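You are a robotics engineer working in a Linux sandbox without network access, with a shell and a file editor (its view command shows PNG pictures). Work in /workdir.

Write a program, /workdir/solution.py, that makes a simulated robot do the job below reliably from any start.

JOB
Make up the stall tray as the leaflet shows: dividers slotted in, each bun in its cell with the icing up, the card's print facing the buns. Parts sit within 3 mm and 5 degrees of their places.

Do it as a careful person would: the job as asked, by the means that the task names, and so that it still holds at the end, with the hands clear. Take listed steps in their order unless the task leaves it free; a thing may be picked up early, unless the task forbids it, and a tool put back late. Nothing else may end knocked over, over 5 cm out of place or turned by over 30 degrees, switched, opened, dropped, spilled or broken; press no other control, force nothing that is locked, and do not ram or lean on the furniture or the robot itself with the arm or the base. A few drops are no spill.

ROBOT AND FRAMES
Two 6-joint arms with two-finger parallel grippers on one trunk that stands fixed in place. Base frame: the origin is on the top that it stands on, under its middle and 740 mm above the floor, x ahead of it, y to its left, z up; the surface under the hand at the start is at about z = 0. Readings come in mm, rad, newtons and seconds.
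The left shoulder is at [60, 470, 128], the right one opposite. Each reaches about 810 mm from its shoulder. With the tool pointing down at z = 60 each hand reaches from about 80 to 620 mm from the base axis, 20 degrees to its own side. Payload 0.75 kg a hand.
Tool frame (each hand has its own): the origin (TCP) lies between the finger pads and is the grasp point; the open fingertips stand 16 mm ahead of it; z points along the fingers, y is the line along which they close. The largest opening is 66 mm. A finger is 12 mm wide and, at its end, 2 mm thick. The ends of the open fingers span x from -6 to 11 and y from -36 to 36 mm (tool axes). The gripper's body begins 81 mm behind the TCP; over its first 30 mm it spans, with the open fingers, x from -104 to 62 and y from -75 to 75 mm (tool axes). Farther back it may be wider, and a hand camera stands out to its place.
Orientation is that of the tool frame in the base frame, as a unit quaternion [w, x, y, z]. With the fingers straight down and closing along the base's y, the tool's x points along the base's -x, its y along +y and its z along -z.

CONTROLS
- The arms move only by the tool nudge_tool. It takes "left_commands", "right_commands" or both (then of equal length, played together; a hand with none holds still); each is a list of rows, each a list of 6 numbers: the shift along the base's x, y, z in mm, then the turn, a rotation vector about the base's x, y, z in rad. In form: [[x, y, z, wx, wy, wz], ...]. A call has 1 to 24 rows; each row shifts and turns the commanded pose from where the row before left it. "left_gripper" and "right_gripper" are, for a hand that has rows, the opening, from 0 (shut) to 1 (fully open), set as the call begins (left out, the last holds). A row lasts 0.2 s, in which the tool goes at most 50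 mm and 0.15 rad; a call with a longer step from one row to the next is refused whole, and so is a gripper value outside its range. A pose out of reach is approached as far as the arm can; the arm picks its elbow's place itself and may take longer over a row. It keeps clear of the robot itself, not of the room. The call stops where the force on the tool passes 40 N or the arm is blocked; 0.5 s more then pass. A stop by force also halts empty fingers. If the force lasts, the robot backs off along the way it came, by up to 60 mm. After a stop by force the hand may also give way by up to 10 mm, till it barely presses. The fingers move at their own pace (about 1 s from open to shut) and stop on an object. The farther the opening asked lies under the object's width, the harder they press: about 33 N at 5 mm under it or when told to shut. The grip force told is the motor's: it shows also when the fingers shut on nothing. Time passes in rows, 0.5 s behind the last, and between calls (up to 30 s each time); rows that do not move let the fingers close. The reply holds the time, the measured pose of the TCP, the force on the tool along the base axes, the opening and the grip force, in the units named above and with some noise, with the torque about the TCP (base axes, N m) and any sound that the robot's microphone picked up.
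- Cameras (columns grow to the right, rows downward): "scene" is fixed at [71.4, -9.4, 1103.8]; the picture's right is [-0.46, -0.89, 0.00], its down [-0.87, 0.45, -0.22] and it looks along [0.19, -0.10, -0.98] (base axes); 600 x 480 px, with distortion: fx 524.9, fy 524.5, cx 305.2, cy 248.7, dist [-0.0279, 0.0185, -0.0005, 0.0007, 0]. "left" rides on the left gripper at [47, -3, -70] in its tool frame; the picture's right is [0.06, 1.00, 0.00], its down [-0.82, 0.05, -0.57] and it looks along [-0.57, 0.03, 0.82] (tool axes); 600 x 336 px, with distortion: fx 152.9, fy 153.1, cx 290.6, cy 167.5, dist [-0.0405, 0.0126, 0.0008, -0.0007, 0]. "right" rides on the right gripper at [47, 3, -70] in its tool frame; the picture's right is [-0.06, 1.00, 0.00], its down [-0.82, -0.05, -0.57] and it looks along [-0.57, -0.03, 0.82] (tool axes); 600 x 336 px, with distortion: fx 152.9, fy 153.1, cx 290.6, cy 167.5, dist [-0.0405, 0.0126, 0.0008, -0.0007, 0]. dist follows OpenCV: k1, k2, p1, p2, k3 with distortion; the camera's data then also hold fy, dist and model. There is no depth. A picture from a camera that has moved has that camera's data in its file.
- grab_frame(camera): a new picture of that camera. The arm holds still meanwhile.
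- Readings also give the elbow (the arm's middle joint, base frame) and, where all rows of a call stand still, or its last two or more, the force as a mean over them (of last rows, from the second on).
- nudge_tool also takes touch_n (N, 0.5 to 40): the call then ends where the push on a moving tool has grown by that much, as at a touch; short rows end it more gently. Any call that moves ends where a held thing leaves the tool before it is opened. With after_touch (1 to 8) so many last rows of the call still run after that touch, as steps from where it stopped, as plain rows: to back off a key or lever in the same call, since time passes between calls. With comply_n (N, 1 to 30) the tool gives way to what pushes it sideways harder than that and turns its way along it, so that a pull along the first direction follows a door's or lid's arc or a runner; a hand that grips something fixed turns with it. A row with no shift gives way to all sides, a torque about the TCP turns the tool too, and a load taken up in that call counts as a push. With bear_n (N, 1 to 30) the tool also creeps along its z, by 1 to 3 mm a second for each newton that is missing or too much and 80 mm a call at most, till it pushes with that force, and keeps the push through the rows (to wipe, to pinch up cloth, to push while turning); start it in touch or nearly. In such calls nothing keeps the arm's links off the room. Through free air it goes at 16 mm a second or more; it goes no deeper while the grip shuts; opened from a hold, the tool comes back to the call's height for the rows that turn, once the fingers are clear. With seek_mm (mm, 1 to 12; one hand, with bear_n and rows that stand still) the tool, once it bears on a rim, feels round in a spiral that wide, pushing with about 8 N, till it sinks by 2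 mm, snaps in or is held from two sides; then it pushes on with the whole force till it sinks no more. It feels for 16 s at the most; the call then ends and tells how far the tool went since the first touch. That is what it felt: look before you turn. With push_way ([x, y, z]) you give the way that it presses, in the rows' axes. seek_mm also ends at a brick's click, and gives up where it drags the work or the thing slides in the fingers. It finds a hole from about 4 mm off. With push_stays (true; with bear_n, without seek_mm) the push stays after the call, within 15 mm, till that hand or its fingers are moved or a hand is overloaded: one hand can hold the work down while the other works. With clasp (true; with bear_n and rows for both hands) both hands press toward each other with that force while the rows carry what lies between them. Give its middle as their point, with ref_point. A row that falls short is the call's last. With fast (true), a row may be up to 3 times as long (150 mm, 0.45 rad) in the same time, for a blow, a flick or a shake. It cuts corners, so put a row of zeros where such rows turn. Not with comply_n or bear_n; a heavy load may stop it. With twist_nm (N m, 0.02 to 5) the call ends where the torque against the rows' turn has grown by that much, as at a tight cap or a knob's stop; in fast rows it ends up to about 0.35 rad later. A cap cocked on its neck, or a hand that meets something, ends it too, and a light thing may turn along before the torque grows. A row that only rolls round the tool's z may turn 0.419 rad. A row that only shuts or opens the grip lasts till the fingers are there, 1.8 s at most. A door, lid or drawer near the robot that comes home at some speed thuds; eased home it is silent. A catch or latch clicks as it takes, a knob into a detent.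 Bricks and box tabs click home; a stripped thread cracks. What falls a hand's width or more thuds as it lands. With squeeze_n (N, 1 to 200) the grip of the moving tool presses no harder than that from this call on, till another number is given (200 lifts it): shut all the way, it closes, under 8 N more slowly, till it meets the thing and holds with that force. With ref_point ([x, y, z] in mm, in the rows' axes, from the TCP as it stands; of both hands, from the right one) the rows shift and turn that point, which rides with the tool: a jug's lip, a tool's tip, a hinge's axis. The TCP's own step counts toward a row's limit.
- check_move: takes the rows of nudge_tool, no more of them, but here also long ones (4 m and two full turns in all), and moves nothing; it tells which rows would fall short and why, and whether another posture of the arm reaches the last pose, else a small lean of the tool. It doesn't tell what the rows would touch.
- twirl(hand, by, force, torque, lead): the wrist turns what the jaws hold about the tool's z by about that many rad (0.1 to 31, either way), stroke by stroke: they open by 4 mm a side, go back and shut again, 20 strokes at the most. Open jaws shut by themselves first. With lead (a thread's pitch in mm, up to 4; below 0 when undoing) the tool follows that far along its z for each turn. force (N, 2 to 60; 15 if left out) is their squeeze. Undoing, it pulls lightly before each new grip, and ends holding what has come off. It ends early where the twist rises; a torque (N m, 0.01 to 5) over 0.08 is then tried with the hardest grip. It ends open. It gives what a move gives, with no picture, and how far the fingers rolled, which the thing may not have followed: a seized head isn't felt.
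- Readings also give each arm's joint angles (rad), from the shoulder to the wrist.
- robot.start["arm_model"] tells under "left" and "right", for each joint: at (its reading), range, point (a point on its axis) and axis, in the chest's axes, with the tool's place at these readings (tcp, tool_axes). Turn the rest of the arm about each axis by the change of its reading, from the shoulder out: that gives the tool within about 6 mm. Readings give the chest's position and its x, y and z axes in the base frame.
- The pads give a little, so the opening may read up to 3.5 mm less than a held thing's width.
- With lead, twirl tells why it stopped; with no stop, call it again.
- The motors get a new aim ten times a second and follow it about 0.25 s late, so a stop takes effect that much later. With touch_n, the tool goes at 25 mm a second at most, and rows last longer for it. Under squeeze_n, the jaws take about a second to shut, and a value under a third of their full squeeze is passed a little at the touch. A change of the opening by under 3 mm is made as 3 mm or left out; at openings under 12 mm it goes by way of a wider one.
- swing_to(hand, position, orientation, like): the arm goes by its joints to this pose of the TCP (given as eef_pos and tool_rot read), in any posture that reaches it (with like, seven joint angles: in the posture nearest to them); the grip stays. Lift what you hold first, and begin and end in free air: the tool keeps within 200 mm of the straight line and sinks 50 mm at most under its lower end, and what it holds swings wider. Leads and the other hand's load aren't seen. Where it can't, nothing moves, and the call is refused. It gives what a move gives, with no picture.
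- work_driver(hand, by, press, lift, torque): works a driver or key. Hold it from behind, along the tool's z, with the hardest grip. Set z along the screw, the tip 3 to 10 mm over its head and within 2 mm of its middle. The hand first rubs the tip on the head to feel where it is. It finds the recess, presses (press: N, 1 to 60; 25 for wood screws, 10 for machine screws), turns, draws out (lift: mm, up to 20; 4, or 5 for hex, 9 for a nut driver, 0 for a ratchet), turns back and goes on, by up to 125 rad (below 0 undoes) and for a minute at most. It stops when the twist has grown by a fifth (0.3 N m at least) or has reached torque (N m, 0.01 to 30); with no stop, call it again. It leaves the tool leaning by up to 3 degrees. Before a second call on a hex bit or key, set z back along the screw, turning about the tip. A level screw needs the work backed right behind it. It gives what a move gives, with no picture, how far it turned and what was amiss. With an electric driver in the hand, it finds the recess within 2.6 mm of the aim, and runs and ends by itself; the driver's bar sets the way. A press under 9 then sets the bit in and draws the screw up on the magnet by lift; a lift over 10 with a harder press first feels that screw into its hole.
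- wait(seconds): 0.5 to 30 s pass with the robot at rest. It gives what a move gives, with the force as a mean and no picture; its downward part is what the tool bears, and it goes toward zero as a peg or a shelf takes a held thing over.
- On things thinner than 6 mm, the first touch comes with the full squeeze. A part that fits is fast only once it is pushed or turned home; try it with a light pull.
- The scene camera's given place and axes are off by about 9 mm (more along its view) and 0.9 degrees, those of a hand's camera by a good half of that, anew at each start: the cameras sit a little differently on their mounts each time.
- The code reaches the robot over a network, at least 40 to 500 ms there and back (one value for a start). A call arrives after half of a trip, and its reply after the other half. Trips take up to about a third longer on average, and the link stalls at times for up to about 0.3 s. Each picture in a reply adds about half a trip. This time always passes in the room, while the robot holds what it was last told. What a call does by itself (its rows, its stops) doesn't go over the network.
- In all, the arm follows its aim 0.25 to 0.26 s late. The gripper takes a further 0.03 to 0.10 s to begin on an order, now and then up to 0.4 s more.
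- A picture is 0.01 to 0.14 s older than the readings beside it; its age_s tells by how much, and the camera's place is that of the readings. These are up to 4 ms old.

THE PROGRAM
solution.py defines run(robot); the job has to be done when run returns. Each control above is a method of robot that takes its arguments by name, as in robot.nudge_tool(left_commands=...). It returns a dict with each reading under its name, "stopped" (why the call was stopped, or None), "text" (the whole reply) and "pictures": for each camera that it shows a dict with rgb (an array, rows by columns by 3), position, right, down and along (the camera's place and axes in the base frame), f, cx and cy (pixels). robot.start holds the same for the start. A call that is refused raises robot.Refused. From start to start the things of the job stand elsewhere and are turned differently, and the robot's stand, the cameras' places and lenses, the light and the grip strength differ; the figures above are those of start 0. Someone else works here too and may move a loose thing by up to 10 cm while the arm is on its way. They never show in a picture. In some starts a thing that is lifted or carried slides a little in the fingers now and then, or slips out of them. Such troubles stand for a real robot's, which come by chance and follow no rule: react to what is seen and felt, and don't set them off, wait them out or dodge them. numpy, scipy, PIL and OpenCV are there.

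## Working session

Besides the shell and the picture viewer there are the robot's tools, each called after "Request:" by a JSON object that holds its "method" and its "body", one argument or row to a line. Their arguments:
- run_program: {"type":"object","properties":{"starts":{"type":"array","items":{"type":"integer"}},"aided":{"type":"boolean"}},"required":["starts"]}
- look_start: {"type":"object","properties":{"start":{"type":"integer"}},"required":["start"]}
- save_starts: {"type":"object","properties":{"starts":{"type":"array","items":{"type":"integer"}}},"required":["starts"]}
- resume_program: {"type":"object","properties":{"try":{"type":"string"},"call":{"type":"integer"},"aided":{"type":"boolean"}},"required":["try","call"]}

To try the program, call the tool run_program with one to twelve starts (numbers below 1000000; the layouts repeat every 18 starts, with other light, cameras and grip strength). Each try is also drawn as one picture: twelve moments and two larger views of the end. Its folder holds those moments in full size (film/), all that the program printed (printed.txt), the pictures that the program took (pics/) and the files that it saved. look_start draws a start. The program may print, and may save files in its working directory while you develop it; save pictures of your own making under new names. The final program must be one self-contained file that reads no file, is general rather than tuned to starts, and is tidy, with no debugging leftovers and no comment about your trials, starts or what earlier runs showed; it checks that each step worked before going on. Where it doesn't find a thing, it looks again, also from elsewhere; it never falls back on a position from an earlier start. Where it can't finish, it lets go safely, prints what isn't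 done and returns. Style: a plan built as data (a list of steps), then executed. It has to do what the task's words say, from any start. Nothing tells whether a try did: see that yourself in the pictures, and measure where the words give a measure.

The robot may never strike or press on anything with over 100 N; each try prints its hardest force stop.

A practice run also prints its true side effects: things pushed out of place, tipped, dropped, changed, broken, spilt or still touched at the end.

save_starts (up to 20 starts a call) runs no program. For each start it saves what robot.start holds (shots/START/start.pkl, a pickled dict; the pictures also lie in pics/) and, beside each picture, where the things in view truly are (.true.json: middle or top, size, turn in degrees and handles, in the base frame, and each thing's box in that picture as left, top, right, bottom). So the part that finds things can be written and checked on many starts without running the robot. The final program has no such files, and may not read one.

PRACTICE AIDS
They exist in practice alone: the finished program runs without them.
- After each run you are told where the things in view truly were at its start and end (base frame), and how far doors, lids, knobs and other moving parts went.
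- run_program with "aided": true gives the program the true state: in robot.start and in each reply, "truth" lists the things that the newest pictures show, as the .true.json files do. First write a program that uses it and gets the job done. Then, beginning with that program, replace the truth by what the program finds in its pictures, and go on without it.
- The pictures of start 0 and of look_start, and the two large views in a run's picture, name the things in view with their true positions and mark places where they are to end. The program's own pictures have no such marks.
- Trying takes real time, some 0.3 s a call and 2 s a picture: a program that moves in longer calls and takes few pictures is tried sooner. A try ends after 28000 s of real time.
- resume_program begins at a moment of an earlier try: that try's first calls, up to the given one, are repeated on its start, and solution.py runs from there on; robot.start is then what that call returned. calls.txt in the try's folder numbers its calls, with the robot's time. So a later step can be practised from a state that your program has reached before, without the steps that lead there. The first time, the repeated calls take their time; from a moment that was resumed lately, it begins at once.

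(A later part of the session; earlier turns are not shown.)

```bash
cd /workdir && cat src/c_vision.py
```

```text
# ---------------------------------------------------------------- fitting shapes to pictures

WIDE = ((14, 6), (8, 3), (4, 1.5), (2.5, 0.7), (2, 0.45))
NEAR = ((6, 2.5), (3, 1.2), (2, 0.6), (2, 0.45))


class View:
    """A picture with its lens, the camera's pose as told, and a mask of what the robot does not hide."""

    def __init__(self, camera, picture):
        self.camera, self.image = camera, picture["rgb"].astype(np.float32)
        self.focal = np.array([picture["f"], picture.get("fy", picture["f"])])
        self.centre = np.array([picture["cx"], picture["cy"]])
        self.dist = np.array(picture.get("dist", np.zeros(5)), float)
        U, _, V = np.linalg.svd(np.array([picture["right"], picture["down"], picture["along"]]).T)
        self.told = pose(picture["position"], U @ V)
        self.free = np.ones(self.image.shape[:2], np.uint8)

    def project(self, P):
        z = np.maximum(P[..., 2], 1e-3)
        x, y = np.clip(P[..., 0] / z, -2.6, 2.6), np.clip(P[..., 1] / z, -2.6, 2.6)
        k1, k2, p1, p2, k3 = self.dist
        r2 = x * x + y * y
        g = 1 + r2 * (k1 + r2 * (k2 + r2 * k3))
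        return np.stack([x * g + 2 * p1 * x * y + p2 * (r2 + 2 * x * x),
                         y * g + 2 * p2 * x * y + p1 * (r2 + 2 * y * y)], -1) * self.focal + self.centre

    def rays(self, uv):
        return np.c_[cv2.undistortPoints(((uv - self.centre) / self.focal)[:, None], np.eye(3), self.dist)[:, 0],
                     np.ones(len(uv))]

    def covers(self, P):
        """Whether points, in the camera's frame, lie in the picture."""
        uv = self.project(P)
        ahead = (P[..., 2] > 15) & (np.hypot(P[..., 0], P[..., 1]) < 1.9 * P[..., 2])
        return ahead & ((uv > 2.5) & (uv < np.array(self.free.shape[::-1]) - 3.5)).all(-1)

    def shows(self, P):
        """Whether such points lie in the part of the picture that the robot does not hide."""
        seen = self.covers(P)
        u, v = np.round(self.project(P[seen])).astype(int).T
        seen[seen] = self.free[v, u] > 0
        return seen

    def hide(self, P, margin):
        """Masks out the convex hull of points in the camera's frame."""
        P = P[P[:, 2] > 3]
        if len(P) > 2:
            hull = cv2.convexHull(np.round(self.project(P)).astype(np.int32))
            cv2.fillConvexPoly(self.free, hull, 0)
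            cv2.polylines(self.free, [hull], True, 0, 2 * margin + 1)

    def colours(self, uv):
        uv = uv.astype(np.float32)
        return cv2.remap(self.image, uv[..., 0], uv[..., 1], cv2.INTER_LINEAR, borderMode=cv2.BORDER_REPLICATE)

    def steps(self, shape, uv, normal, wanted, reach):
        """Offsets along the normals, and how strongly the shape's edge shows there (0 to 1)."""
        s = np.arange(-reach - 2, reach + 2.1, 0.5)
        line, along = uv[:, None] + s[:, None] * normal[:, None], (normal @ [[0, -1], [1, 0]])[:, None]
        size, strength = shape.judge(sum(self.colours(line + k * along) for k in (-1, 0, 1)) / 3, wanted)
        a, b, c = size[:, :-2], size[:, 1:-1], size[:, 2:]
        peak = (b > a) & (b >= c) & (b > 0)
        return s[4:-4] + 0.25 * (c - a) / np.maximum(2 * b - a - c, 1e-6) * peak, strength[:, 1:-1] * peak


class Fit:
    """The pose T of a shape in a camera's frame, drawn from a guess onto the edges in the picture.

    doubt is the covariance of the guess and info what the picture tells, both in the shape's own frame;
    score (0 to 1) is how much of the outline was found."""

    def __init__(self, view, shape, guess, doubt, others=(), stages=WIDE, start=None):
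        self.T = guess if start is None else start
        prior = np.linalg.inv(doubt)
        for reach, sigma in stages:
            self.points, normal, wanted, edge = shape.outline(view, self.T, others)
            self.count, self.score, self.info = len(edge), 0.0, np.zeros((6, 6))
            if self.count < 8:
                self.found = np.zeros(self.count)
                return
            origin = view.project(apply(self.T, self.points))
            offset, strength = view.steps(shape, origin, normal, wanted, reach)
            crowd = 1 + np.bincount(edge)[edge] / 15
            for _ in range(6):
                P = apply(self.T, self.points)
                uv = view.project(P)
                G = np.stack([((view.project(P + 0.01 * e) - uv) * normal).sum(1) for e in self.T[:3, :3].T], 1) * 100
                J = np.c_[G, np.cross(self.points, G)]
                miss = offset - ((uv - origin) * normal).sum(1)[:, None]
                likely = strength * np.exp(-0.5 * (miss / sigma) ** 2)
                total = likely.sum(1)
                self.found = total / (total + 0.15)
                weighted = J.T * (self.found / sigma ** 2 / crowd)
                self.info = weighted @ J
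                pull = weighted @ ((likely * miss).sum(1) / (total + 1e-9)) - prior @ untwist(inv(guess) @ self.T)
                self.T = self.T @ twist(np.linalg.solve(self.info + prior, pull))
            plain = np.clip(np.abs(wanted).max(1) / 0.4, 0.15, 1)
            self.score = float(self.found @ plain / plain.sum())


def best_fit(view, shape, guess, doubt, others=(), good=0.72):
    """A fit from the guess and, if that is not good, from starts all over its doubt till a fair one comes again."""
    loose = 4 * doubt + spread(3, 3, 3, 0.02, 0.02, 0.02)
    best, again = Fit(view, shape, guess, loose, others, NEAR), 0
    starts = np.random.default_rng(0).normal(size=(24, 6)) @ np.linalg.cholesky(doubt).T * 1.3
    for start in [np.zeros(6), *starts]:
        if best.score > good - 0.05 * again:
            break
        fit = Fit(view, shape, guess, loose, others, WIDE, guess @ twist(start))
        same = np.linalg.norm(gap(fit.T, best.T)[:3]) < 1.5
        if fit.score > best.score and fit.count > 0.5 * best.count:
            best, again = fit, again * same
        again += same
    return best


class Strip:
    """A plate between the fingers, which their camera sees edge on: a thin ridge of one tint, with steps at corners.

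    rim is the plane, in the plate's frame, under which its ends are hidden in their slots."""

    STEP = 0.1 * DEG
    RAYS = np.arange(-850, 850) * STEP
    SEARCH = (((15, 12, 50 * DEG), (41, 19, 147), 4.5), ((1.5, 2, 1.2 * DEG), (31, 21, 25), 1.7))

    def __init__(self, view, shape, T, rim):
        def sample(aside):
            return np.log(view.colours(view.project(apply(T, P + aside[..., None] * EY))).mean(0) + 12)

        self.eye, self.rim, half = inv(T)[:3, 3] * [1, 0, 1], rim, shape.bounds[1, 1]
        self.corners = np.array([a for a, b in shape.edges if abs(a[1] - b[1]) > 1]) * [1, 0, 1]
        self.open = shape.cast(self.eye, self.corners - self.eye)[0] > 0.995
        ways = np.c_[np.sin(self.RAYS), 0 * self.RAYS, -np.cos(self.RAYS)]
        depth = shape.cast(self.eye, ways)[0]
        hit = np.isfinite(depth)
        P = self.eye + ways * np.interp(self.RAYS, self.RAYS[hit], depth[hit])[:, None]
        seen, beside = view.covers(apply(T, P)), half + np.outer([2, 3], apply(T, P)[:, 2] / view.focal[0])
        colour = sample(np.outer([-0.4, 0, 0.4], half))
        ridge = np.min([np.linalg.norm(colour - sample(way * beside), axis=1) for way in (1, -1)], axis=0)
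        tint = colour @ [[-1, 1], [2, -1], [-1, 0]]
        unlike = np.linalg.norm(tint - np.median(tint[hit & seen], axis=0), axis=1)
        odds = np.clip(2 * np.log(20 * ridge + 0.4) - 55 * unlike + 0.5, -3, 3) * seen
        before, after = (np.roll(ndimage.uniform_filter1d(ramp(odds, -3, 3), 11), shift) for shift in (11, -11))
        sharp, broad = (ndimage.gaussian_filter1d(colour, sigma, axis=0, order=1) for sigma in (2, 10))
        size = np.linalg.norm(sharp, axis=1) - np.linalg.norm(broad, axis=1)
        steps = ramp(size, 0.008, 0.04) * (size == ndimage.maximum_filter1d(size, 7)) * seen
        self.marks = steps * [150 * after * (1.1 - before), 150 * before * (1.1 - after),
                              20 + 40 * np.minimum(before, after)]
        self.area, self.breaks = np.cumsum(odds) / 20, np.cumsum(12 * steps * ramp(size, 0.06, 0.16))

    def merit(self, moves, pad, blur):
        """The log odds of moves of the plate in its own plane: along x and z, and a turn about the pad."""
        begins, ends, inner = np.log1p(blur * ndimage.gaussian_filter1d(self.marks, blur))
        x, _, z = (self.corners - pad).T[:, :, None]
        cos, sin = np.cos(moves[:, 2]), np.sin(moves[:, 2])
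        x, z = cos * x + sin * z + moves[:, 0] + pad[0], cos * z - sin * x + moves[:, 1] + pad[2]
        sunk = np.clip(-self.rim[0] * x - self.rim[2] * z - self.rim[3], 0, RIM - FLOOR) * (self.corners[:, 2:] == 0)
        angle = np.arctan2(x + sunk * sin - self.eye[0], self.eye[2] - z - sunk * cos)
        ray = np.clip(np.round((angle - self.RAYS[0]) / self.STEP).astype(int), 0, len(self.RAYS) - 1)
        others, each = ray[self.open], np.arange(len(moves))
        merit = (inner[others] * (others > ray.min(0) + 8) * (others < ray.max(0) - 8)).sum(0)
        begins += ndimage.maximum_filter1d(self.breaks, 21) - self.area
        ends -= ndimage.minimum_filter1d(self.breaks, 21) - self.area
        for corner, odds in ((ray.argmin(0), begins), (ray.argmax(0), ends)):
            vague = ndimage.maximum_filter1d(odds, 25)
            merit += np.where(sunk[corner, each] > 2, vague[ray[corner, each]], odds[ray[corner, each]])
        return merit

    def slide(self, pad, guesses):
        """The likeliest move of the plate and its log odds. Each guess is a move, its spread, and how rare it is."""
        best = np.array([0, -4.0, 0])
        for reach, counts, blur in self.SEARCH:
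            ticks = map(np.linspace, np.negative(reach), reach, counts)
            moves = best + np.stack(np.meshgrid(*ticks), -1).reshape(-1, 3)
            prior = [-(((moves - middle) / sigma) ** 2).sum(1) / 2 - np.log(np.prod(sigma)) - rarity
                     for middle, sigma, rarity in guesses]
            odds = self.merit(moves, pad, blur) + np.max(prior, axis=0)
            best = moves[odds.argmax()]
        return best, odds.max()


class TopView:
    """A picture laid out on a level plane; shade is the log of its colours over the bare table's there."""

    STEP = 3.0
    XY = np.stack(np.meshgrid(np.arange(-60, 820, STEP), np.arange(-820, 900, STEP), indexing="ij"), -1)

    def __init__(self, view, eye, z):
        x, y = self.XY.transpose(2, 0, 1)
        P = apply(inv(eye), np.stack([x, y, np.full_like(x, z)], -1))
        self.seen, colour = view.shows(P), np.log(view.colours(view.project(P)) + 4)
        bench = self.seen & (x > 0) & (x < 480) & (np.abs(y) < 620) & (np.ptp(colour, axis=-1) < 0.3)
        bench &= colour.min(-1) > 3.6
        x, y = np.clip(x, 0, 520) / 300 - 1, np.clip(y, -620, 620) / 500
        terms = np.stack([x ** 0, x, y, x * x, x * y, y * y], -1)
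        A, b = np.vstack([terms[bench], np.eye(6)[:1]])[::-7], np.vstack([colour[bench], np.log(TABLE_COLOUR)])[::-7]
        left = b - np.median(b, axis=0)
        for scale in (0.3, 0.15, 0.1, 0.06):
            weighted = A.T / (1 + (left ** 2).sum(1) / (3 * scale ** 2)) ** 2
            table = np.linalg.solve(weighted @ A + np.diag([0, 3, 3, 6, 6, 6]), weighted @ b)
            left = b - A @ table
        self.shade, self.cast = colour - terms @ table, table[0]

    def peaks(self, marks, kernel, size, yaws, least, apart, most):
        """The poses at which a kernel, a function of x and y that reaches as far as size, meets the marks best."""
        n = int(size / self.STEP) + 1
        offsets = np.stack(np.meshgrid(*[np.arange(-n, n + 1) * self.STEP] * 2, indexing="ij"), -1)
        evidence, maps = np.where(self.seen, marks - 0.4, 0).astype(np.float32), []
        for yaw in yaws:
            weights = kernel(*(offsets @ rot(EZ * yaw)[:2, :2]).transpose(2, 0, 1)).astype(np.float32)
            best = np.maximum(0.6 * weights, -0.4 * weights).sum()
            maps.append(cv2.filter2D(evidence, -1, weights / best, borderType=cv2.BORDER_CONSTANT))
        merit, turn, poses = np.max(maps, 0), np.argmax(maps, 0), []
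        while len(poses) < most and merit.max() > least:
            i, j = np.unravel_index(merit.argmax(), merit.shape)
            poses.append(flat(*self.XY[i, j], 0, yaws[turn[i, j]]))
            cv2.circle(merit, (int(j), int(i)), int(apart / self.STEP), -1.0, -1)
        return poses

    def wood(self):
        r, g, b = self.shade.transpose(2, 0, 1)
        return ramp(r - g, 0.08, 0.23) * ramp(r - b, 0.12, 0.32) * (r < 0.7)

    def fixtures(self):
        """Poses of wooden rectangles of about the size of the tray and the stand."""
        def kernel(x, y):
            out = np.maximum(np.abs(x) - 152, np.abs(y) - 85)
            return np.select([out < -15, out < 0, out < 15], [0.5, 2.0, -2.0], 0)
        return self.peaks(self.wood(), kernel, 195, np.arange(0, 180, 3) * DEG, 0.15, 100, 3)

    def leaflets(self):
        """Poses of the feet of the white boards, with x pointing behind them."""
        def kernel(x, y):
            behind = np.select([np.abs(y) < 210, np.abs(y) < 240], [1.0, -1.0], 0) * ((x > 0) & (x < 45))
            return behind - 2.0 * ((x > -20) & (x <= 0) & (np.abs(y) < 210))
        white = cv2.morphologyEx(ramp(self.shade[..., :2].min(-1), 0.08, 0.25), cv2.MORPH_CLOSE, np.ones((9, 9)))
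        return self.peaks(white, kernel, 250, np.arange(-24, 25, 2) * DEG, 0.3, 380, 3)

    def buns(self, shape):
        """Poses of round patches of a bun's icing and crust."""
        def kernel(x, y):
            return np.select([np.hypot(x, y) < r for r in (21, 30, 39)], [1.0, 0.0, -0.35], 0)
        icing, crust = likeness(self.shade, shape.icing, shape.slack), likeness(self.shade, CRUST, (1.0, 0.25, 0.7))
        return self.peaks(icing + 0.5 * crust, kernel, 39, [0.0], 0.4, 45, 6)

    def bare(self):
        grey = (np.ptp(self.shade, axis=-1) < 0.14) & (self.shade.max(-1) < 0.22) & (self.shade.min(-1) > -0.6)
        return grey & self.seen


class Trace:
    """Where a picture shows light wood (1) or something else (-1), leaving out (0) what its mask hides.

    ground are the placed bodies that may stand in front of a divider."""

    def __init__(self, view, eye, ground):
        self.view, self.eye = view, eye
        shade = np.log(cv2.GaussianBlur(view.image, (0, 0), 0.7) + 4) - TopView(view, eye, 0).cast
        red, yellow = -np.diff(shade).transpose(2, 0, 1)
        wood = ramp(yellow - 1.55 * red, -0.24, -0.12) * ramp(yellow, 0.1, 0.2) * (red > 0.08) * (yellow < 1.1)
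        v, u = np.indices(wood.shape)[:, ::2, ::2]
        rays = view.rays(np.c_[u.ravel(), v.ravel()]) @ eye[:3, :3].T
        depth = np.minimum(cast_rays(ground, eye[:3, 3], rays)[0], eye[2, 3] / np.maximum(-rays[:, 2], 0.05))
        self.marks, self.depth = np.float32((2 * wood - 1) * view.free), np.float32(depth.reshape(u.shape))
        self.spots = (eye[:3, 3] + rays * depth[:, None])[self.marks[v, u].ravel() > 0.5]

    def match(self, poses, points, areas):
        """For each pose of a surface: its area as seen, weighted by the marks, and unweighted."""
        T = inv(self.eye) @ poses
        turns = T[:, :3, :3].transpose(0, 2, 1)
        P = points @ turns + T[:, None, :3, 3]
        uv, size = np.float32(self.view.project(P)), np.maximum(-((areas @ turns) * unit(P)).sum(-1), 0)
        shown = P[..., 2] < cv2.remap(self.depth, uv / 2, None, cv2.INTER_LINEAR) + 2
        return np.array([(size * shown * cv2.remap(self.marks, uv, None, cv2.INTER_LINEAR)).sum(1), size.sum(1)])


def follow_traces(traces, shape, near, reach, dice):
    """The pose of a divider, in reach of the point near, that best explains the traces; and its share in each."""
    def best(poses, count, skip):
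        merit = sum(trace.match(poses, points[::skip], areas[::skip])[0] for trace in traces) * skip / len(traces)
        sunk = np.maximum(-(poses[:, 2, :3] @ points.T).min(1) - poses[:, 2, 3], 0)
        return poses[np.argsort(sunk * shape.bounds[1, 0] - merit)[:count]]

    def scattered(count, *sigmas):
        moves, poses = dice.normal(size=(count, 6)) * sigmas, np.tile(np.eye(4), (count, 1, 1))
        poses[:, :3, 3], poses[:, :3, :3] = moves[:, :3], Rotation.from_rotvec(moves[:, 3:]).as_matrix()
        return poses

    def refined(T, sizes, skip):
        for size in sizes:
            steps = scattered(40, *size * np.array([10, 3, 3, 0.3, 0.05, 0.05]))
            T = best(T @ np.vstack([np.eye(4)[None], steps]), 1, skip)[0]
        return T

    middle, (points, areas) = shape.bounds.mean(0), shape.surface()
    points, spots = points - middle, np.vstack([near, *(trace.spots for trace in traces)])
    spots = dice.choice(spots[np.linalg.norm(spots - near, axis=1) < reach], 4000)
    seeds = np.array([flat(x, y, z + dice.uniform(3, 30), dice.uniform(0, np.pi)) for x, y, z in spots])
    seeds = seeds @ scattered(len(seeds), 20, 0, 0, 0, 0.15, 0) @ scattered(len(seeds), 0, 0, 0, 1.2, 0, 0)
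    T = best(np.array([refined(T, np.geomspace(1.5, 0.3, 20), 5) for T in best(seeds, 12, 9)]), 1, 1)[0]
    T = best(np.array([refined(T @ pose(R=rot(EX * turn)), np.geomspace(0.6, 0.08, 25), 1)
                       for turn in np.arange(4) * np.pi / 2]), 1, 1)
    return T[0] @ pose(-middle), [np.divide(*trace.match(T, points, areas))[0] for trace in traces]
```

```bash
cd /workdir && cat src/d_arm.py src/e_bench.py
```

```text
# ---------------------------------------------------------------- the arms
# Joints: waist, shoulder, elbow, forearm roll, wrist, tool roll.

UPPER_ARM, FOREARM, HAND = (59.4, 0.0, 300.0), 300.0, 200.0
LOWEST = np.array([-2.9, -1.7, 0.55, -1.5, 0.2, -2.97])
HIGHEST = np.array([2.9, 1.15, 2.95, 1.5, 2.12, 2.97])
FULL_OPENING = 66.0
TIP, PAD = np.array([[3.0, 0.0, 16.0], [3.0, 0.0, 9.0]])
MOUNTS = {"left": twist([47.2051, -2.9418, -70.0181, -0.49, -0.461, 1.4597]),
          "right": twist([47.208, 2.6684, -70.0647, -0.4685, -0.4974, 1.5745])}
HOUSING = np.vstack([box_points(box, 22) for box in ((-40, 62, -75, 75, -125, -81), (-106, -40, -28, 28, -160, -81),
                                                     (-38, 38, -42, 42, -230, -125))])


def finger_points(opening):
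    """Points on both fingers, in the tool frame."""
    z = np.array([16, 11, 5, -3, -12, -22, -32, -44, -58, -70, -80])
    back, front = np.interp(z, (-58, 16), (-30, -3)), np.interp(z, (-50, -28, 16), (27, 17, 9))
    inner, outer = np.interp(z, (-55, 16), (7, 0)), np.interp(z, (-50, -28, 10, 16), (29, 21, 3.5, 2))
    P = np.vstack([np.c_[x, y + opening / 2, z] for x in np.linspace(back, front, 4) for y in (inner, outer)])
    return np.vstack([P, P * [1, -1, 1]])


def tool_pose(p, heading, lean=0.0):
    """The tool at p, pointing down and by lean toward the heading, its camera looking that way."""
    return pose(p, rot(EZ * heading) @ rot(EY * (np.pi - lean)))


class Arm:
    """One arm, in terms of its readings. Its soft joints are led by their sag and friction.

    balked are the postures from which it could not get on to where it was sent."""

    def __init__(self, robot, side):
        self.robot, self.side, self.mount = robot, side, MOUNTS[side]
        self.shoulder = np.add(robot.start["arm_model"][side]["point"][1], robot.start["chest position"])
        self.trim, self.aim, self.balked = np.zeros((2, 6)), None, []
        self.read(robot.start)

    def links(self, q):
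        """Poses of the elbow, the wrist and the tool."""
        elbow = pose(self.shoulder, rot(EZ * q[0]) @ rot(EY * q[1])) @ pose(UPPER_ARM, rot(EY * q[2]) @ rot(EZ * q[3]))
        wrist = elbow @ pose(EZ * FOREARM, rot(EY * q[4]) @ rot(EZ * q[5]))
        return elbow, wrist, wrist @ pose(EZ * HAND)

    def forward(self, q):
        return self.links(q)[2]

    def inverse(self, T):
        x, y, z = T[:3, 3] - HAND * T[:3, 2] - self.shoulder
        upper, crook = np.linalg.norm(UPPER_ARM), np.arctan2(UPPER_ARM[0], UPPER_ARM[2])
        bend = np.arccos(np.clip((x * x + y * y + z * z - upper ** 2 - FOREARM ** 2) / (2 * upper * FOREARM), -1, 1))
        tip = np.arctan2(np.hypot(x, y), z) - np.arctan2(FOREARM * np.sin(bend), upper + FOREARM * np.cos(bend))
        waist = np.arctan2(y, x)
        M = (rot(EZ * waist) @ rot(EY * (tip + bend))).T @ T[:3, :3]
        return np.array([waist, tip - crook, bend + crook, np.arctan2(M[1, 2], M[0, 2]),
                         np.arccos(np.clip(M[2, 2], -1, 1)), np.arctan2(M[2, 1], -M[2, 0])])

    def read(self, reply):
        self.q = self.inverse(pose(reply[self.side + "_eef_pos"], quat_to_rot(reply[self.side + "_tool_rot"])))
        self.opening, self.angles = reply[self.side + "_opening"], list(reply[self.side + "_joint angles"])

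    def lead(self, q, way):
        """The joint aim that has the arm at q while its joints run the given ways (-1 to 1)."""
        sag = np.array([0, -16 * np.sin(q[1] + 0.2) - 10 * np.sin(q[1] + q[2]), -8, 0, 0, 0])
        friction = np.array([2, 11 + 0.38 * abs(sag[1]), 9, 4, 5, 2.5])
        return q + (sag + way * friction) / 1000 + self.trim[0] + way * self.trim[1]

    def take_charge(self):
        """Sets the aim to where the arm stands, for when it is not known where the aim lies."""
        self.aim = self.forward(self.lead(self.q, 0))
        w = rotvec(self.aim[:3, :3])
        half = np.linalg.norm(w) / 2
        self.read(self.robot.swing_to(hand=self.side, position=self.aim[:3, 3].tolist(), like=self.angles,
                                      orientation=[np.cos(half), *(unit(w) * np.sin(half))]))

    def send(self, aims, **options):
        """Runs the commanded pose through the aims."""
        rows = []
        for aim in aims:
            step = gap(aim, self.aim)
            parts = int(max(np.linalg.norm(step[:3]) / 48, np.linalg.norm(step[3:]) / 0.145)) + 1
            rows, self.aim = rows + [(step / parts).tolist()] * parts, aim
        for chunk in np.array_split(rows, (len(rows) + 23) // 24):
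            reply = self.robot.nudge_tool(**{self.side + "_commands": chunk.tolist()}, **options)
            self.read(reply)
            reason = reply["stopped"] or next((key for key in reply if "out of reach" in key), None)
            if reason:
                self.balked += [] if reply["stopped"] else [self.q]
                self.take_charge()
                raise Trouble(f"the {self.side} arm was stopped: {reason}")

    def follow(self, path, rest=True, **options):
        """Leads the joints along a path, a row for each point; at rest the lead is taken off so that they stay."""
        aims, way = [], np.zeros(6)
        for q, step in zip(path, np.diff(np.vstack([self.q, path]), axis=0)):
            way = np.clip(way + step / 0.0006, -1, 1)
            aims.append(self.forward(self.lead(q, way)))
        self.send(aims + ([aims[-1]] * 2 + [self.forward(self.lead(path[-1], 0))] if rest else []), **options)
        return way

    def reach(self, path, **options):
        """Follows a path through free air and learns from where the joints end."""
        way = self.follow(path, **options)
        short = np.clip(path[-1] - self.q, -0.008, 0.008) * (np.abs(way) == 1)
        self.trim = np.clip(self.trim + 0.3 * np.array([short, short * way]), -0.008, 0.008)

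    def set_opening(self, opening, **options):
        self.send([self.aim], **{self.side + "_gripper": float(np.clip(opening / FULL_OPENING, 0, 1))}, **options)


class Belief:
    """A Kalman filter over the errors of both arms and the scene camera and the places of tray and stand.

    An arm has six joint offsets, two joints' give under its weight, and the shift and turn of its hand."""

    SLOTS = {"left": np.r_[0:14], "right": np.r_[14:28], "scene": np.r_[28:34], "tray": np.r_[34:37],
             "stand": np.r_[37:40]}
    SCATTER = {"hand": spread(0.5, 0.5, 0.5, *[0.15 * DEG] * 3), "scene": spread(6, 6, 25, 0.03, 0.03, 0.6 * DEG)}

    def __init__(self, arms):
        arm = [*np.array([1.2, 1.5, 1.5, 2.5, 2, 2, 0.4, 0.4]) * DEG, 1, 1, 1, *[0.4 * DEG] * 3]
        self.arms, self.x = arms, np.zeros(40)
        self.P = spread(*arm, *arm, 6, 6, 9, *[0.6 * DEG] * 3, *[1.0] * 6)

    @staticmethod
    def _offsets(e, q):
        return e[:6] + [0, e[6] * np.sin(q[1] + 0.2), e[7] * np.sin(q[1] + q[2]), 0, 0, 0]

    def tool(self, arm, q=None, x=None):
        """Where the tool truly is at the readings q."""
        q, e = arm.q if q is None else q, (self.x if x is None else x)[self.SLOTS[arm.side]]
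        return arm.forward(q + self._offsets(e, q)) @ twist(e[8:])

    def joints(self, arm, T):
        """The readings at which the tool truly is at T."""
        e = self.x[self.SLOTS[arm.side]]
        q = arm.inverse(T @ inv(twist(e[8:])))
        return q - self._offsets(e, q - e[:6])

    def eye(self, view, x=None):
        if view.camera == "scene":
            return view.told @ twist((self.x if x is None else x)[self.SLOTS["scene"]])
        arm = self.arms[view.camera]
        return self.tool(arm, arm.inverse(view.told @ inv(MOUNTS[arm.side])), x) @ arm.mount

    def place(self, name, x=None):
        px, py, yaw = (self.x if x is None else x)[self.SLOTS[name]]
        return flat(px, py, 0, yaw)

    def put(self, name, T):
        i = self.SLOTS[name]
        self.x[i], self.P[i], self.P[:, i] = (T[0, 3], T[1, 3], yaw_of(T)), 0, 0
        self.loosen(name, 25, 4 * DEG)

    def loosen(self, name, shift, turn):
        i = self.SLOTS[name]
        self.P[np.ix_(i, i)] += spread(shift, shift, turn)

    def _linear(self, view, name, x, around):
        """How the thing's pose in the camera differs from around, and how that changes with the state."""
        def miss(x):
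            return untwist(inv(self.eye(view, x) @ around) @ self.place(name, x))
        base, J = miss(x), np.zeros((6, len(x)))
        for i in np.r_[self.SLOTS[view.camera], self.SLOTS[name]]:
            J[:, i] = (miss(x + 1e-5 * np.eye(len(x))[i]) - base) / 1e-5
        return base, J

    def scatter(self, view):
        return self.SCATTER["scene" if view.camera == "scene" else "hand"]

    def expect(self, view, name):
        """The pose in which the camera should see the thing, and its covariance."""
        guess = inv(self.eye(view)) @ self.place(name)
        J = self._linear(view, name, self.x, guess)[1]
        return guess, J @ self.P @ J.T + self.scatter(view)

    def learn(self, view, name, fit):
        """Takes in a fit. Gives the thing's pose as this picture has it, which holds best close to this posture."""
        noise = np.linalg.inv(fit.info + 1e-6 * np.eye(6)) + self.scatter(view)
        guess, doubt = self.expect(view, name)
        miss = untwist(inv(guess) @ fit.T)
        if miss @ np.linalg.solve(doubt + noise, miss) > 25:
            self.loosen(name, 25, 4 * DEG)
        x = self.x
        for _ in range(4):
            miss, J = self._linear(view, name, x, fit.T)
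            gain = np.linalg.solve(J @ self.P @ J.T + noise, J @ self.P).T
            x = self.x + gain @ (J @ (x - self.x) - miss)
        keep = np.eye(len(x)) - gain @ J
        self.x, self.P = x, keep @ self.P @ keep.T + gain @ noise @ gain.T
        guess = inv(self.eye(view)) @ self.place(name)
        pull = fit.info @ untwist(inv(guess) @ fit.T)
        return self.place(name) @ twist(np.linalg.solve(fit.info + np.linalg.inv(self.scatter(view)), pull))


def paced(arm, corners, speed):
    """Joint rows along straight joint moves between the corners, eased in and out; speed in mm a row."""
    fine = np.vstack([corners[:1], *(np.linspace(a, b, 7)[1:] for a, b in zip(corners[:-1], corners[1:]))])
    poses = [arm.forward(q) for q in fine]
    steps = np.array([gap(b, a) for a, b in zip(poses[:-1], poses[1:])])
    rows = np.r_[0, np.cumsum(np.maximum(np.linalg.norm(steps[:, :3], axis=1),
                                         300 * np.linalg.norm(steps[:, 3:], axis=1)) / speed + 1e-6)]
    pace = np.r_[0.4, 0.8, np.ones(max(int(np.ceil(rows[-1] - 2.3)), 0)), 0.7, 0.3, 0.1]
    when = np.cumsum(pace) / pace.sum() * rows[-1]
    return np.array([np.interp(when, rows, joint) for joint in fine.T]).T


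# ---------------------------------------------------------------- what stands where

POLE = Solid([(-50, 50, -50, 50, 0, 90), (-100, 25, -25, 25, 0, 600)], [], [TABLE_COLOUR] * 6)
PLINTH = Solid([(-200, 105, -105, 105, 0, 22), (-70, 70, -70, 70, 0, 170)], [], [TABLE_COLOUR] * 6)
BOARD = Solid([(-4, 170, -214, 214, -12, 302)], [], [TABLE_COLOUR] * 6)
CLUTTER_HEIGHT, SWING = 100.0, 35 * DEG
BUN_DOUBT = spread(8, 8, 3, 0.001, 0.001, 0.001)
PUSHED = spread(9, 9, 2, 0.01, 0.01, 0.03)
BALL = np.array([[x, y, z] for x in (-1, 0, 1) for y in (-1, 0, 1) for z in (-1, 0, 1)], float)


class Part:
    """A loose thing: what it is on (table, stand, tray or a hand) and its pose there.

    A thing that is "lost" keeps the pose at which it was last known, if there is one. home is what it was last
    taken from, with its pose there; gripped_at is its pose as the fingers shut, and slid how it has moved since."""

    def __init__(self, name, shape, on, at):
        self.name, self.shape, self.on, self.at = name, shape, on, at
        self.home, self.gripped_at, self.slid = (on, at), None, np.zeros(3)
        self.hull = shape.skin[::37] if isinstance(shape, Dome) else box_points(shape.bounds.T, 12)


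class Bench:
    """The robot's picture of the work table, kept up from its cameras."""

    def __init__(self, robot):
        self.robot, self.arms = robot, {side: Arm(robot, side) for side in MOUNTS}
        self.belief, self.found, self.leaflets = Belief(self.arms), set(), []
        self.parts = [Part("long divider", LONG, "stand", flat(0, 60, 6)),
                      Part("card", CARD, "stand", flat(90, -19.5, 6))]
        self.parts += [Part("short divider", SHORT, "stand", flat(-70, y, 6)) for y in (20, -20, -60)]
        self.parts += [Part(name, shape, "lost", None) for name, shape in BUNS.items() for _ in range(2)]
        self.charted, self.to_clutter = np.zeros(TopView.XY.shape[:2], bool), None

    def frame(self, name):
        if name in self.arms:
            return self.belief.tool(self.arms[name])
        return np.eye(4) if name in ("table", "lost") else self.belief.place(name)

    def where(self, part):
        return self.frame(part.on) @ part.at

    def on(self, name):
        return [part for part in self.parts if part.on == name]

    def lose(self, part):
        part.on, part.at = "lost", self.where(part)

    def load(self, arm):
        """Sets of points on what the hand holds, and on a plate also as it would hang after a swing in the fingers."""
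        sets = [apply(part.at, part.hull) for part in self.on(arm.side)]
        for P in [P for P, part in zip(sets, self.on(arm.side)) if isinstance(part.shape, Solid)]:
            sets.append(PAD + (P - PAD) @ rot(EY * np.sign(P[:, 0].mean() - PAD[0]) * SWING))
        return sets

    def bodies(self, but=()):
        """The kit as placed shapes, but for the given parts and all that is on the given carriers."""
        fixtures = [(shape, self.frame(name)) for name, shape in (("tray", TRAY), ("stand", STAND))
                    if name in self.found and name not in but]
        carriers = [name for name in ("table", *self.found, *self.arms) if name not in but]
        return fixtures + [(part.shape, self.where(part)) for part in self.parts
                           if part.on in carriers and part not in but]

    def ground(self, P, but):
        """The height of the table or the kit under each of the points."""
        above = P.mean(0) * [1, 1, 0] + 1e5 * EZ
        return np.maximum(1e5 * (1 - cast_rays(self.bodies([*but, *self.arms]), above, P * [1, 1, 0] - above)[0]), 0)

    def limbs(self, arm):
        """Sets of points whose hulls cover the arm."""
        elbow, wrist, _ = arm.links(arm.q)
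        joints, tool = [arm.shoulder * [1, 1, 0], arm.shoulder, elbow[:3, 3], wrist[:3, 3]], self.frame(arm.side)
        return ([np.vstack([a + 55 * unit(BALL), b + 55 * unit(BALL)]) for a, b in zip(joints[:-1], joints[1:])]
                + [apply(tool, HOUSING), apply(tool, finger_points(arm.opening))])

    def look(self, camera):
        view = View(camera, self.robot.grab_frame(camera=camera)["pictures"][camera])
        if camera in self.arms:
            self.arms[camera].q = self.arms[camera].inverse(view.told @ inv(MOUNTS[camera]))
        self.mask(view)
        return view

    def mask(self, view):
        view.free[:] = 1
        back = inv(self.belief.eye(view))
        for arm in self.arms.values():
            if arm.side == view.camera:
                for hull in Fingers(arm.opening).hulls:
                    view.hide(apply(inv(arm.mount), hull), 2)
            else:
                for limb in self.limbs(arm):
                    view.hide(apply(back, limb), 3)

    def find_fingers(self, view):
        """Learns how the camera sits on its hand from the fingers in its picture; tells whether they were found."""
        arm, told = self.arms[view.camera], inv(MOUNTS[view.camera])
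        view.free[:], carry = 1, adjoint(inv(told))
        doubt, fingers = carry @ spread(3, 3, 6, *[0.35 * DEG] * 3) @ carry.T, Fingers(arm.opening)
        fit = max((Fit(view, fingers, told, doubt, (), WIDE, pose(shift) @ told) for shift in
                   itertools.product((-6, -2, 2, 6), (-5, 0, 5), (-12, -6, 0, 6, 12))), key=lambda fit: fit.score)
        if fit.score > 0.56:
            arm.mount = inv(fit.T)
        self.mask(view)
        return fit.score > 0.56

    def fixture(self, name):
        plates, buns = ([(part.shape, part.at) for part in self.on(name) if isinstance(part.shape, kind)]
                        for kind in (Solid, Dome))
        return Group([(TRAY if name == "tray" else STAND, np.eye(4)), *plates], buns)

    def others(self, view, but):
        back = inv(self.belief.eye(view))
        return [(shape, back @ T) for shape, T in self.bodies(but)]

    def sight(self, view, name):
        """The pose of the tray or stand as the picture has it, or None where it is not seen near its place."""
        shape, others = self.fixture(name), self.others(view, [name])
        guess, doubt = self.belief.expect(view, name)
        fit = best_fit(view, shape, guess, doubt, others, good=1.0 if view.camera == "scene" else 0.72)
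        if fit.score < 0.5:
            pushed = best_fit(view, shape, guess, doubt + PUSHED, others)
            fit = pushed if pushed.score > fit.score + 0.06 else fit
        enough = np.interp(self.belief.eye(view)[2, 3], (130, 200), (0.35, 0.5))
        return self.belief.learn(view, name, fit) if fit.score > enough and fit.count > 120 else None

    def sight_both(self, view):
        """Learns from tray and stand, as far as they show, how the arm is off in this posture."""
        for name in ("tray", "stand"):
            self.sight(view, name)

    def see(self, view, name):
        T = self.sight(view, name)
        if T is None:
            raise Trouble(f"the {name} is not where it was")
        return T

    def search(self, view, name):
        """Looks for the tray or stand all over the picture; tells whether it was found."""
        eye, fits = self.belief.eye(view), []
        for spot in TopView(view, eye, 18).fixtures():
            rivals = {(other, turn): Fit(view, self.fixture(other), inv(eye) @ spot @ flat(0, 0, 0, turn) @ flat(0, y),
                                         spread(12, 12, 8, 0.04, 0.04, 0.06))
                      for other, y in (("tray", -8), ("stand", 0)) for turn in (0, np.pi)}
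            best, second = sorted(rivals, key=lambda key: -rivals[key].score)[:2]
            if best[0] == name and rivals[best].score > max(0.55, rivals[second].score + 0.04):
                fits.append(rivals[best])
        fits = [fit for fit in fits if fit.count > 120]
        if fits:
            self.belief.put(name, eye @ max(fits, key=lambda fit: fit.score).T)
            self.found.add(name)
        return bool(fits) and self.sight(view, name) is not None

    def find_leaflets(self, view):
        eye = self.belief.eye(view)
        for foot in TopView(view, eye, 0).leaflets():
            guess = inv(eye) @ foot @ LEAFLET_LEAN
            fit = best_fit(view, LEAFLET, guess, spread(10, 25, 5, 0.005, 0.01, 0.03), self.others(view, []))
            T = eye @ fit.T
            new = all(np.linalg.norm(gap(old, T)[:3]) > 250 for old in self.leaflets)
            if new and fit.score > 0.75 and fit.count > 60 and abs(yaw_of(T)) < 25 * DEG:
                self.leaflets.append(T)

    def find_print(self, view):
        """Turns the card on the stand round, in thought, if its print proves to be on the other face."""
        for card in (part for part in self.on("stand") if part.shape is CARD and "stand" in self.found):
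            T = inv(self.belief.eye(view)) @ self.where(card)
            P, facing = apply(T, [[x, 0, z] for x in range(-20, 21, 5) for z in range(30, 61, 5)]), inv(T)[:3, 3]
            if view.shows(P).all() and abs(unit(facing)[1]) > 0.25:
                _, green, blue = view.colours(view.project(P)[None])[0].T + 4
                if (np.median(green / blue) > 1.6) != (facing[1] < 0):
                    card.at = card.at @ flat(0, 0, 0, np.pi)

    def find_buns(self, view):
        """Brings the places of the loose buns up to date from all that the picture shows of them."""
        eye = self.belief.eye(view)
        top, boards = TopView(view, eye, 28), [(LEAFLET, inv(eye) @ T) for T in self.leaflets]
        for name, shape in BUNS.items():
            loose = [part for part in self.parts if part.name == name and part.on in ("table", "lost")]
            known = [self.where(part)[:2, 3] for part in self.parts
                     if isinstance(part.shape, Dome) and part not in loose and part.on != "lost"]
            others, pairs = self.others(view, loose) + boards, []
            for spot in top.buns(shape) if loose else ():
                fit = Fit(view, shape, inv(eye) @ raised(spot, shape.HALF_HEIGHT), BUN_DOUBT, others, NEAR)
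                ray = eye[:3, :3] @ fit.T[:3, 3]
                T = pose(eye[:3, 3] + ray * (shape.HALF_HEIGHT - eye[2, 3]) / ray[2])
                alone = all(np.linalg.norm(T[:2, 3] - xy) > 35 for xy in known)
                if fit.score > 0.52 and fit.count > 25 and alone and self.ground(T[None, :3, 3], loose)[0] == 0:
                    pairs += [(140 - fit.score if part.on == "lost" else np.linalg.norm(gap(T, part.at)[:2]), part, T)
                              for part in loose]
            while pairs and min(map(first, pairs)) < 140:
                _, part, T = min(pairs, key=first)
                part.on, part.at = "table", T
                pairs = [pair for pair in pairs if pair[1] is not part and pair[2] is not T]

    def chart(self, view):
        """Notes where the table is bare or bears the kit; on all the rest something may stand."""
        self.charted |= TopView(view, self.belief.eye(view), 0).bare()
        ground = np.dstack([TopView.XY, np.zeros(self.charted.shape)])
        for shape, T in self.bodies(self.arms):
            self.charted |= box_distance(apply(inv(T), ground), *shape.bounds) < 40
        clutter = ndimage.binary_opening(~self.charted, np.ones((5, 5)))
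        self.to_clutter = ndimage.distance_transform_edt(~clutter) * TopView.STEP

    def leeway(self, P):
        """Distance of points from where unknown things may stand."""
        cells = (P[:, :2] - TopView.XY[0, 0]).T / TopView.STEP
        aside = 0 if self.to_clutter is None else ndimage.map_coordinates(self.to_clutter, cells, order=0)
        above = P[:, 2] - CLUTTER_HEIGHT
        return np.where(aside == 0, above, np.hypot(aside, np.maximum(above, 0)))

    def clearance(self, P, but=(), floor=True):
        """Distance of points from the table and all that stands on it."""
        fixed = [(POLE, np.eye(4))] + [(PLINTH, flat(*arm.shoulder[:2])) for arm in self.arms.values()]
        room = P[:, 2].copy() if floor else np.full(len(P), np.inf)
        for shape, T in self.bodies(but) + fixed + [(BOARD, T) for T in self.leaflets]:
            Q = apply(inv(T), P)
            rough = box_distance(Q, *shape.bounds)
            near = rough < 15
            rough[near] = shape.distance(Q[near])
            room = np.minimum(room, rough)
        return room

    def flesh(self, arm, q, opening, load):
        """Points on the forearm, the hand and its load, and how far the arm reaches out around each."""
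        hand = np.vstack([HOUSING, finger_points(opening), *load])
        forearm = np.linspace(*[T[:3, 3] for T in arm.links(q)[:2]], 8)
        girth = np.r_[np.full(8, 45), np.full(len(HOUSING), 8), np.zeros(len(hand) - len(HOUSING))]
        return np.vstack([forearm, apply(self.belief.tool(arm, q), hand)]), girth

    def room(self, arm, postures, opening, load=(), but=(), wary=False):
        """How much room the arm and its load (sets of points in the tool frame) have in each of the postures.

        Wary, it also counts on unknown things, and on a bun anywhere on the table."""
        points, girths = zip(*(self.flesh(arm, q, opening, load) for q in postures))
        P = np.vstack(points)
        room = self.clearance(P, [*but, *self.arms])
        if wary:
            room = np.min([room, self.leeway(P), P[:, 2] - 2 * Dome.HALF_HEIGHT + 8], axis=0)
        return (room.reshape(len(postures), -1) - girths[0]).min(1)

    def apart(self, arm, postures, opening, other, other_q, other_opening, load=()):
        """How much room the arm has in each of the postures beside the other arm."""
        P, girth = self.flesh(other, other_q, other_opening, self.load(other) if other_q is other.q else ())
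        tree, room = spatial.cKDTree(P), []
        for q in postures:
            Q, own = self.flesh(arm, q, opening, load)
            distance, nearest = tree.query(Q, distance_upper_bound=130)
            room.append((np.minimum(distance, 130) - own - np.r_[girth, 0][nearest]).min())
        return np.array(room)
```

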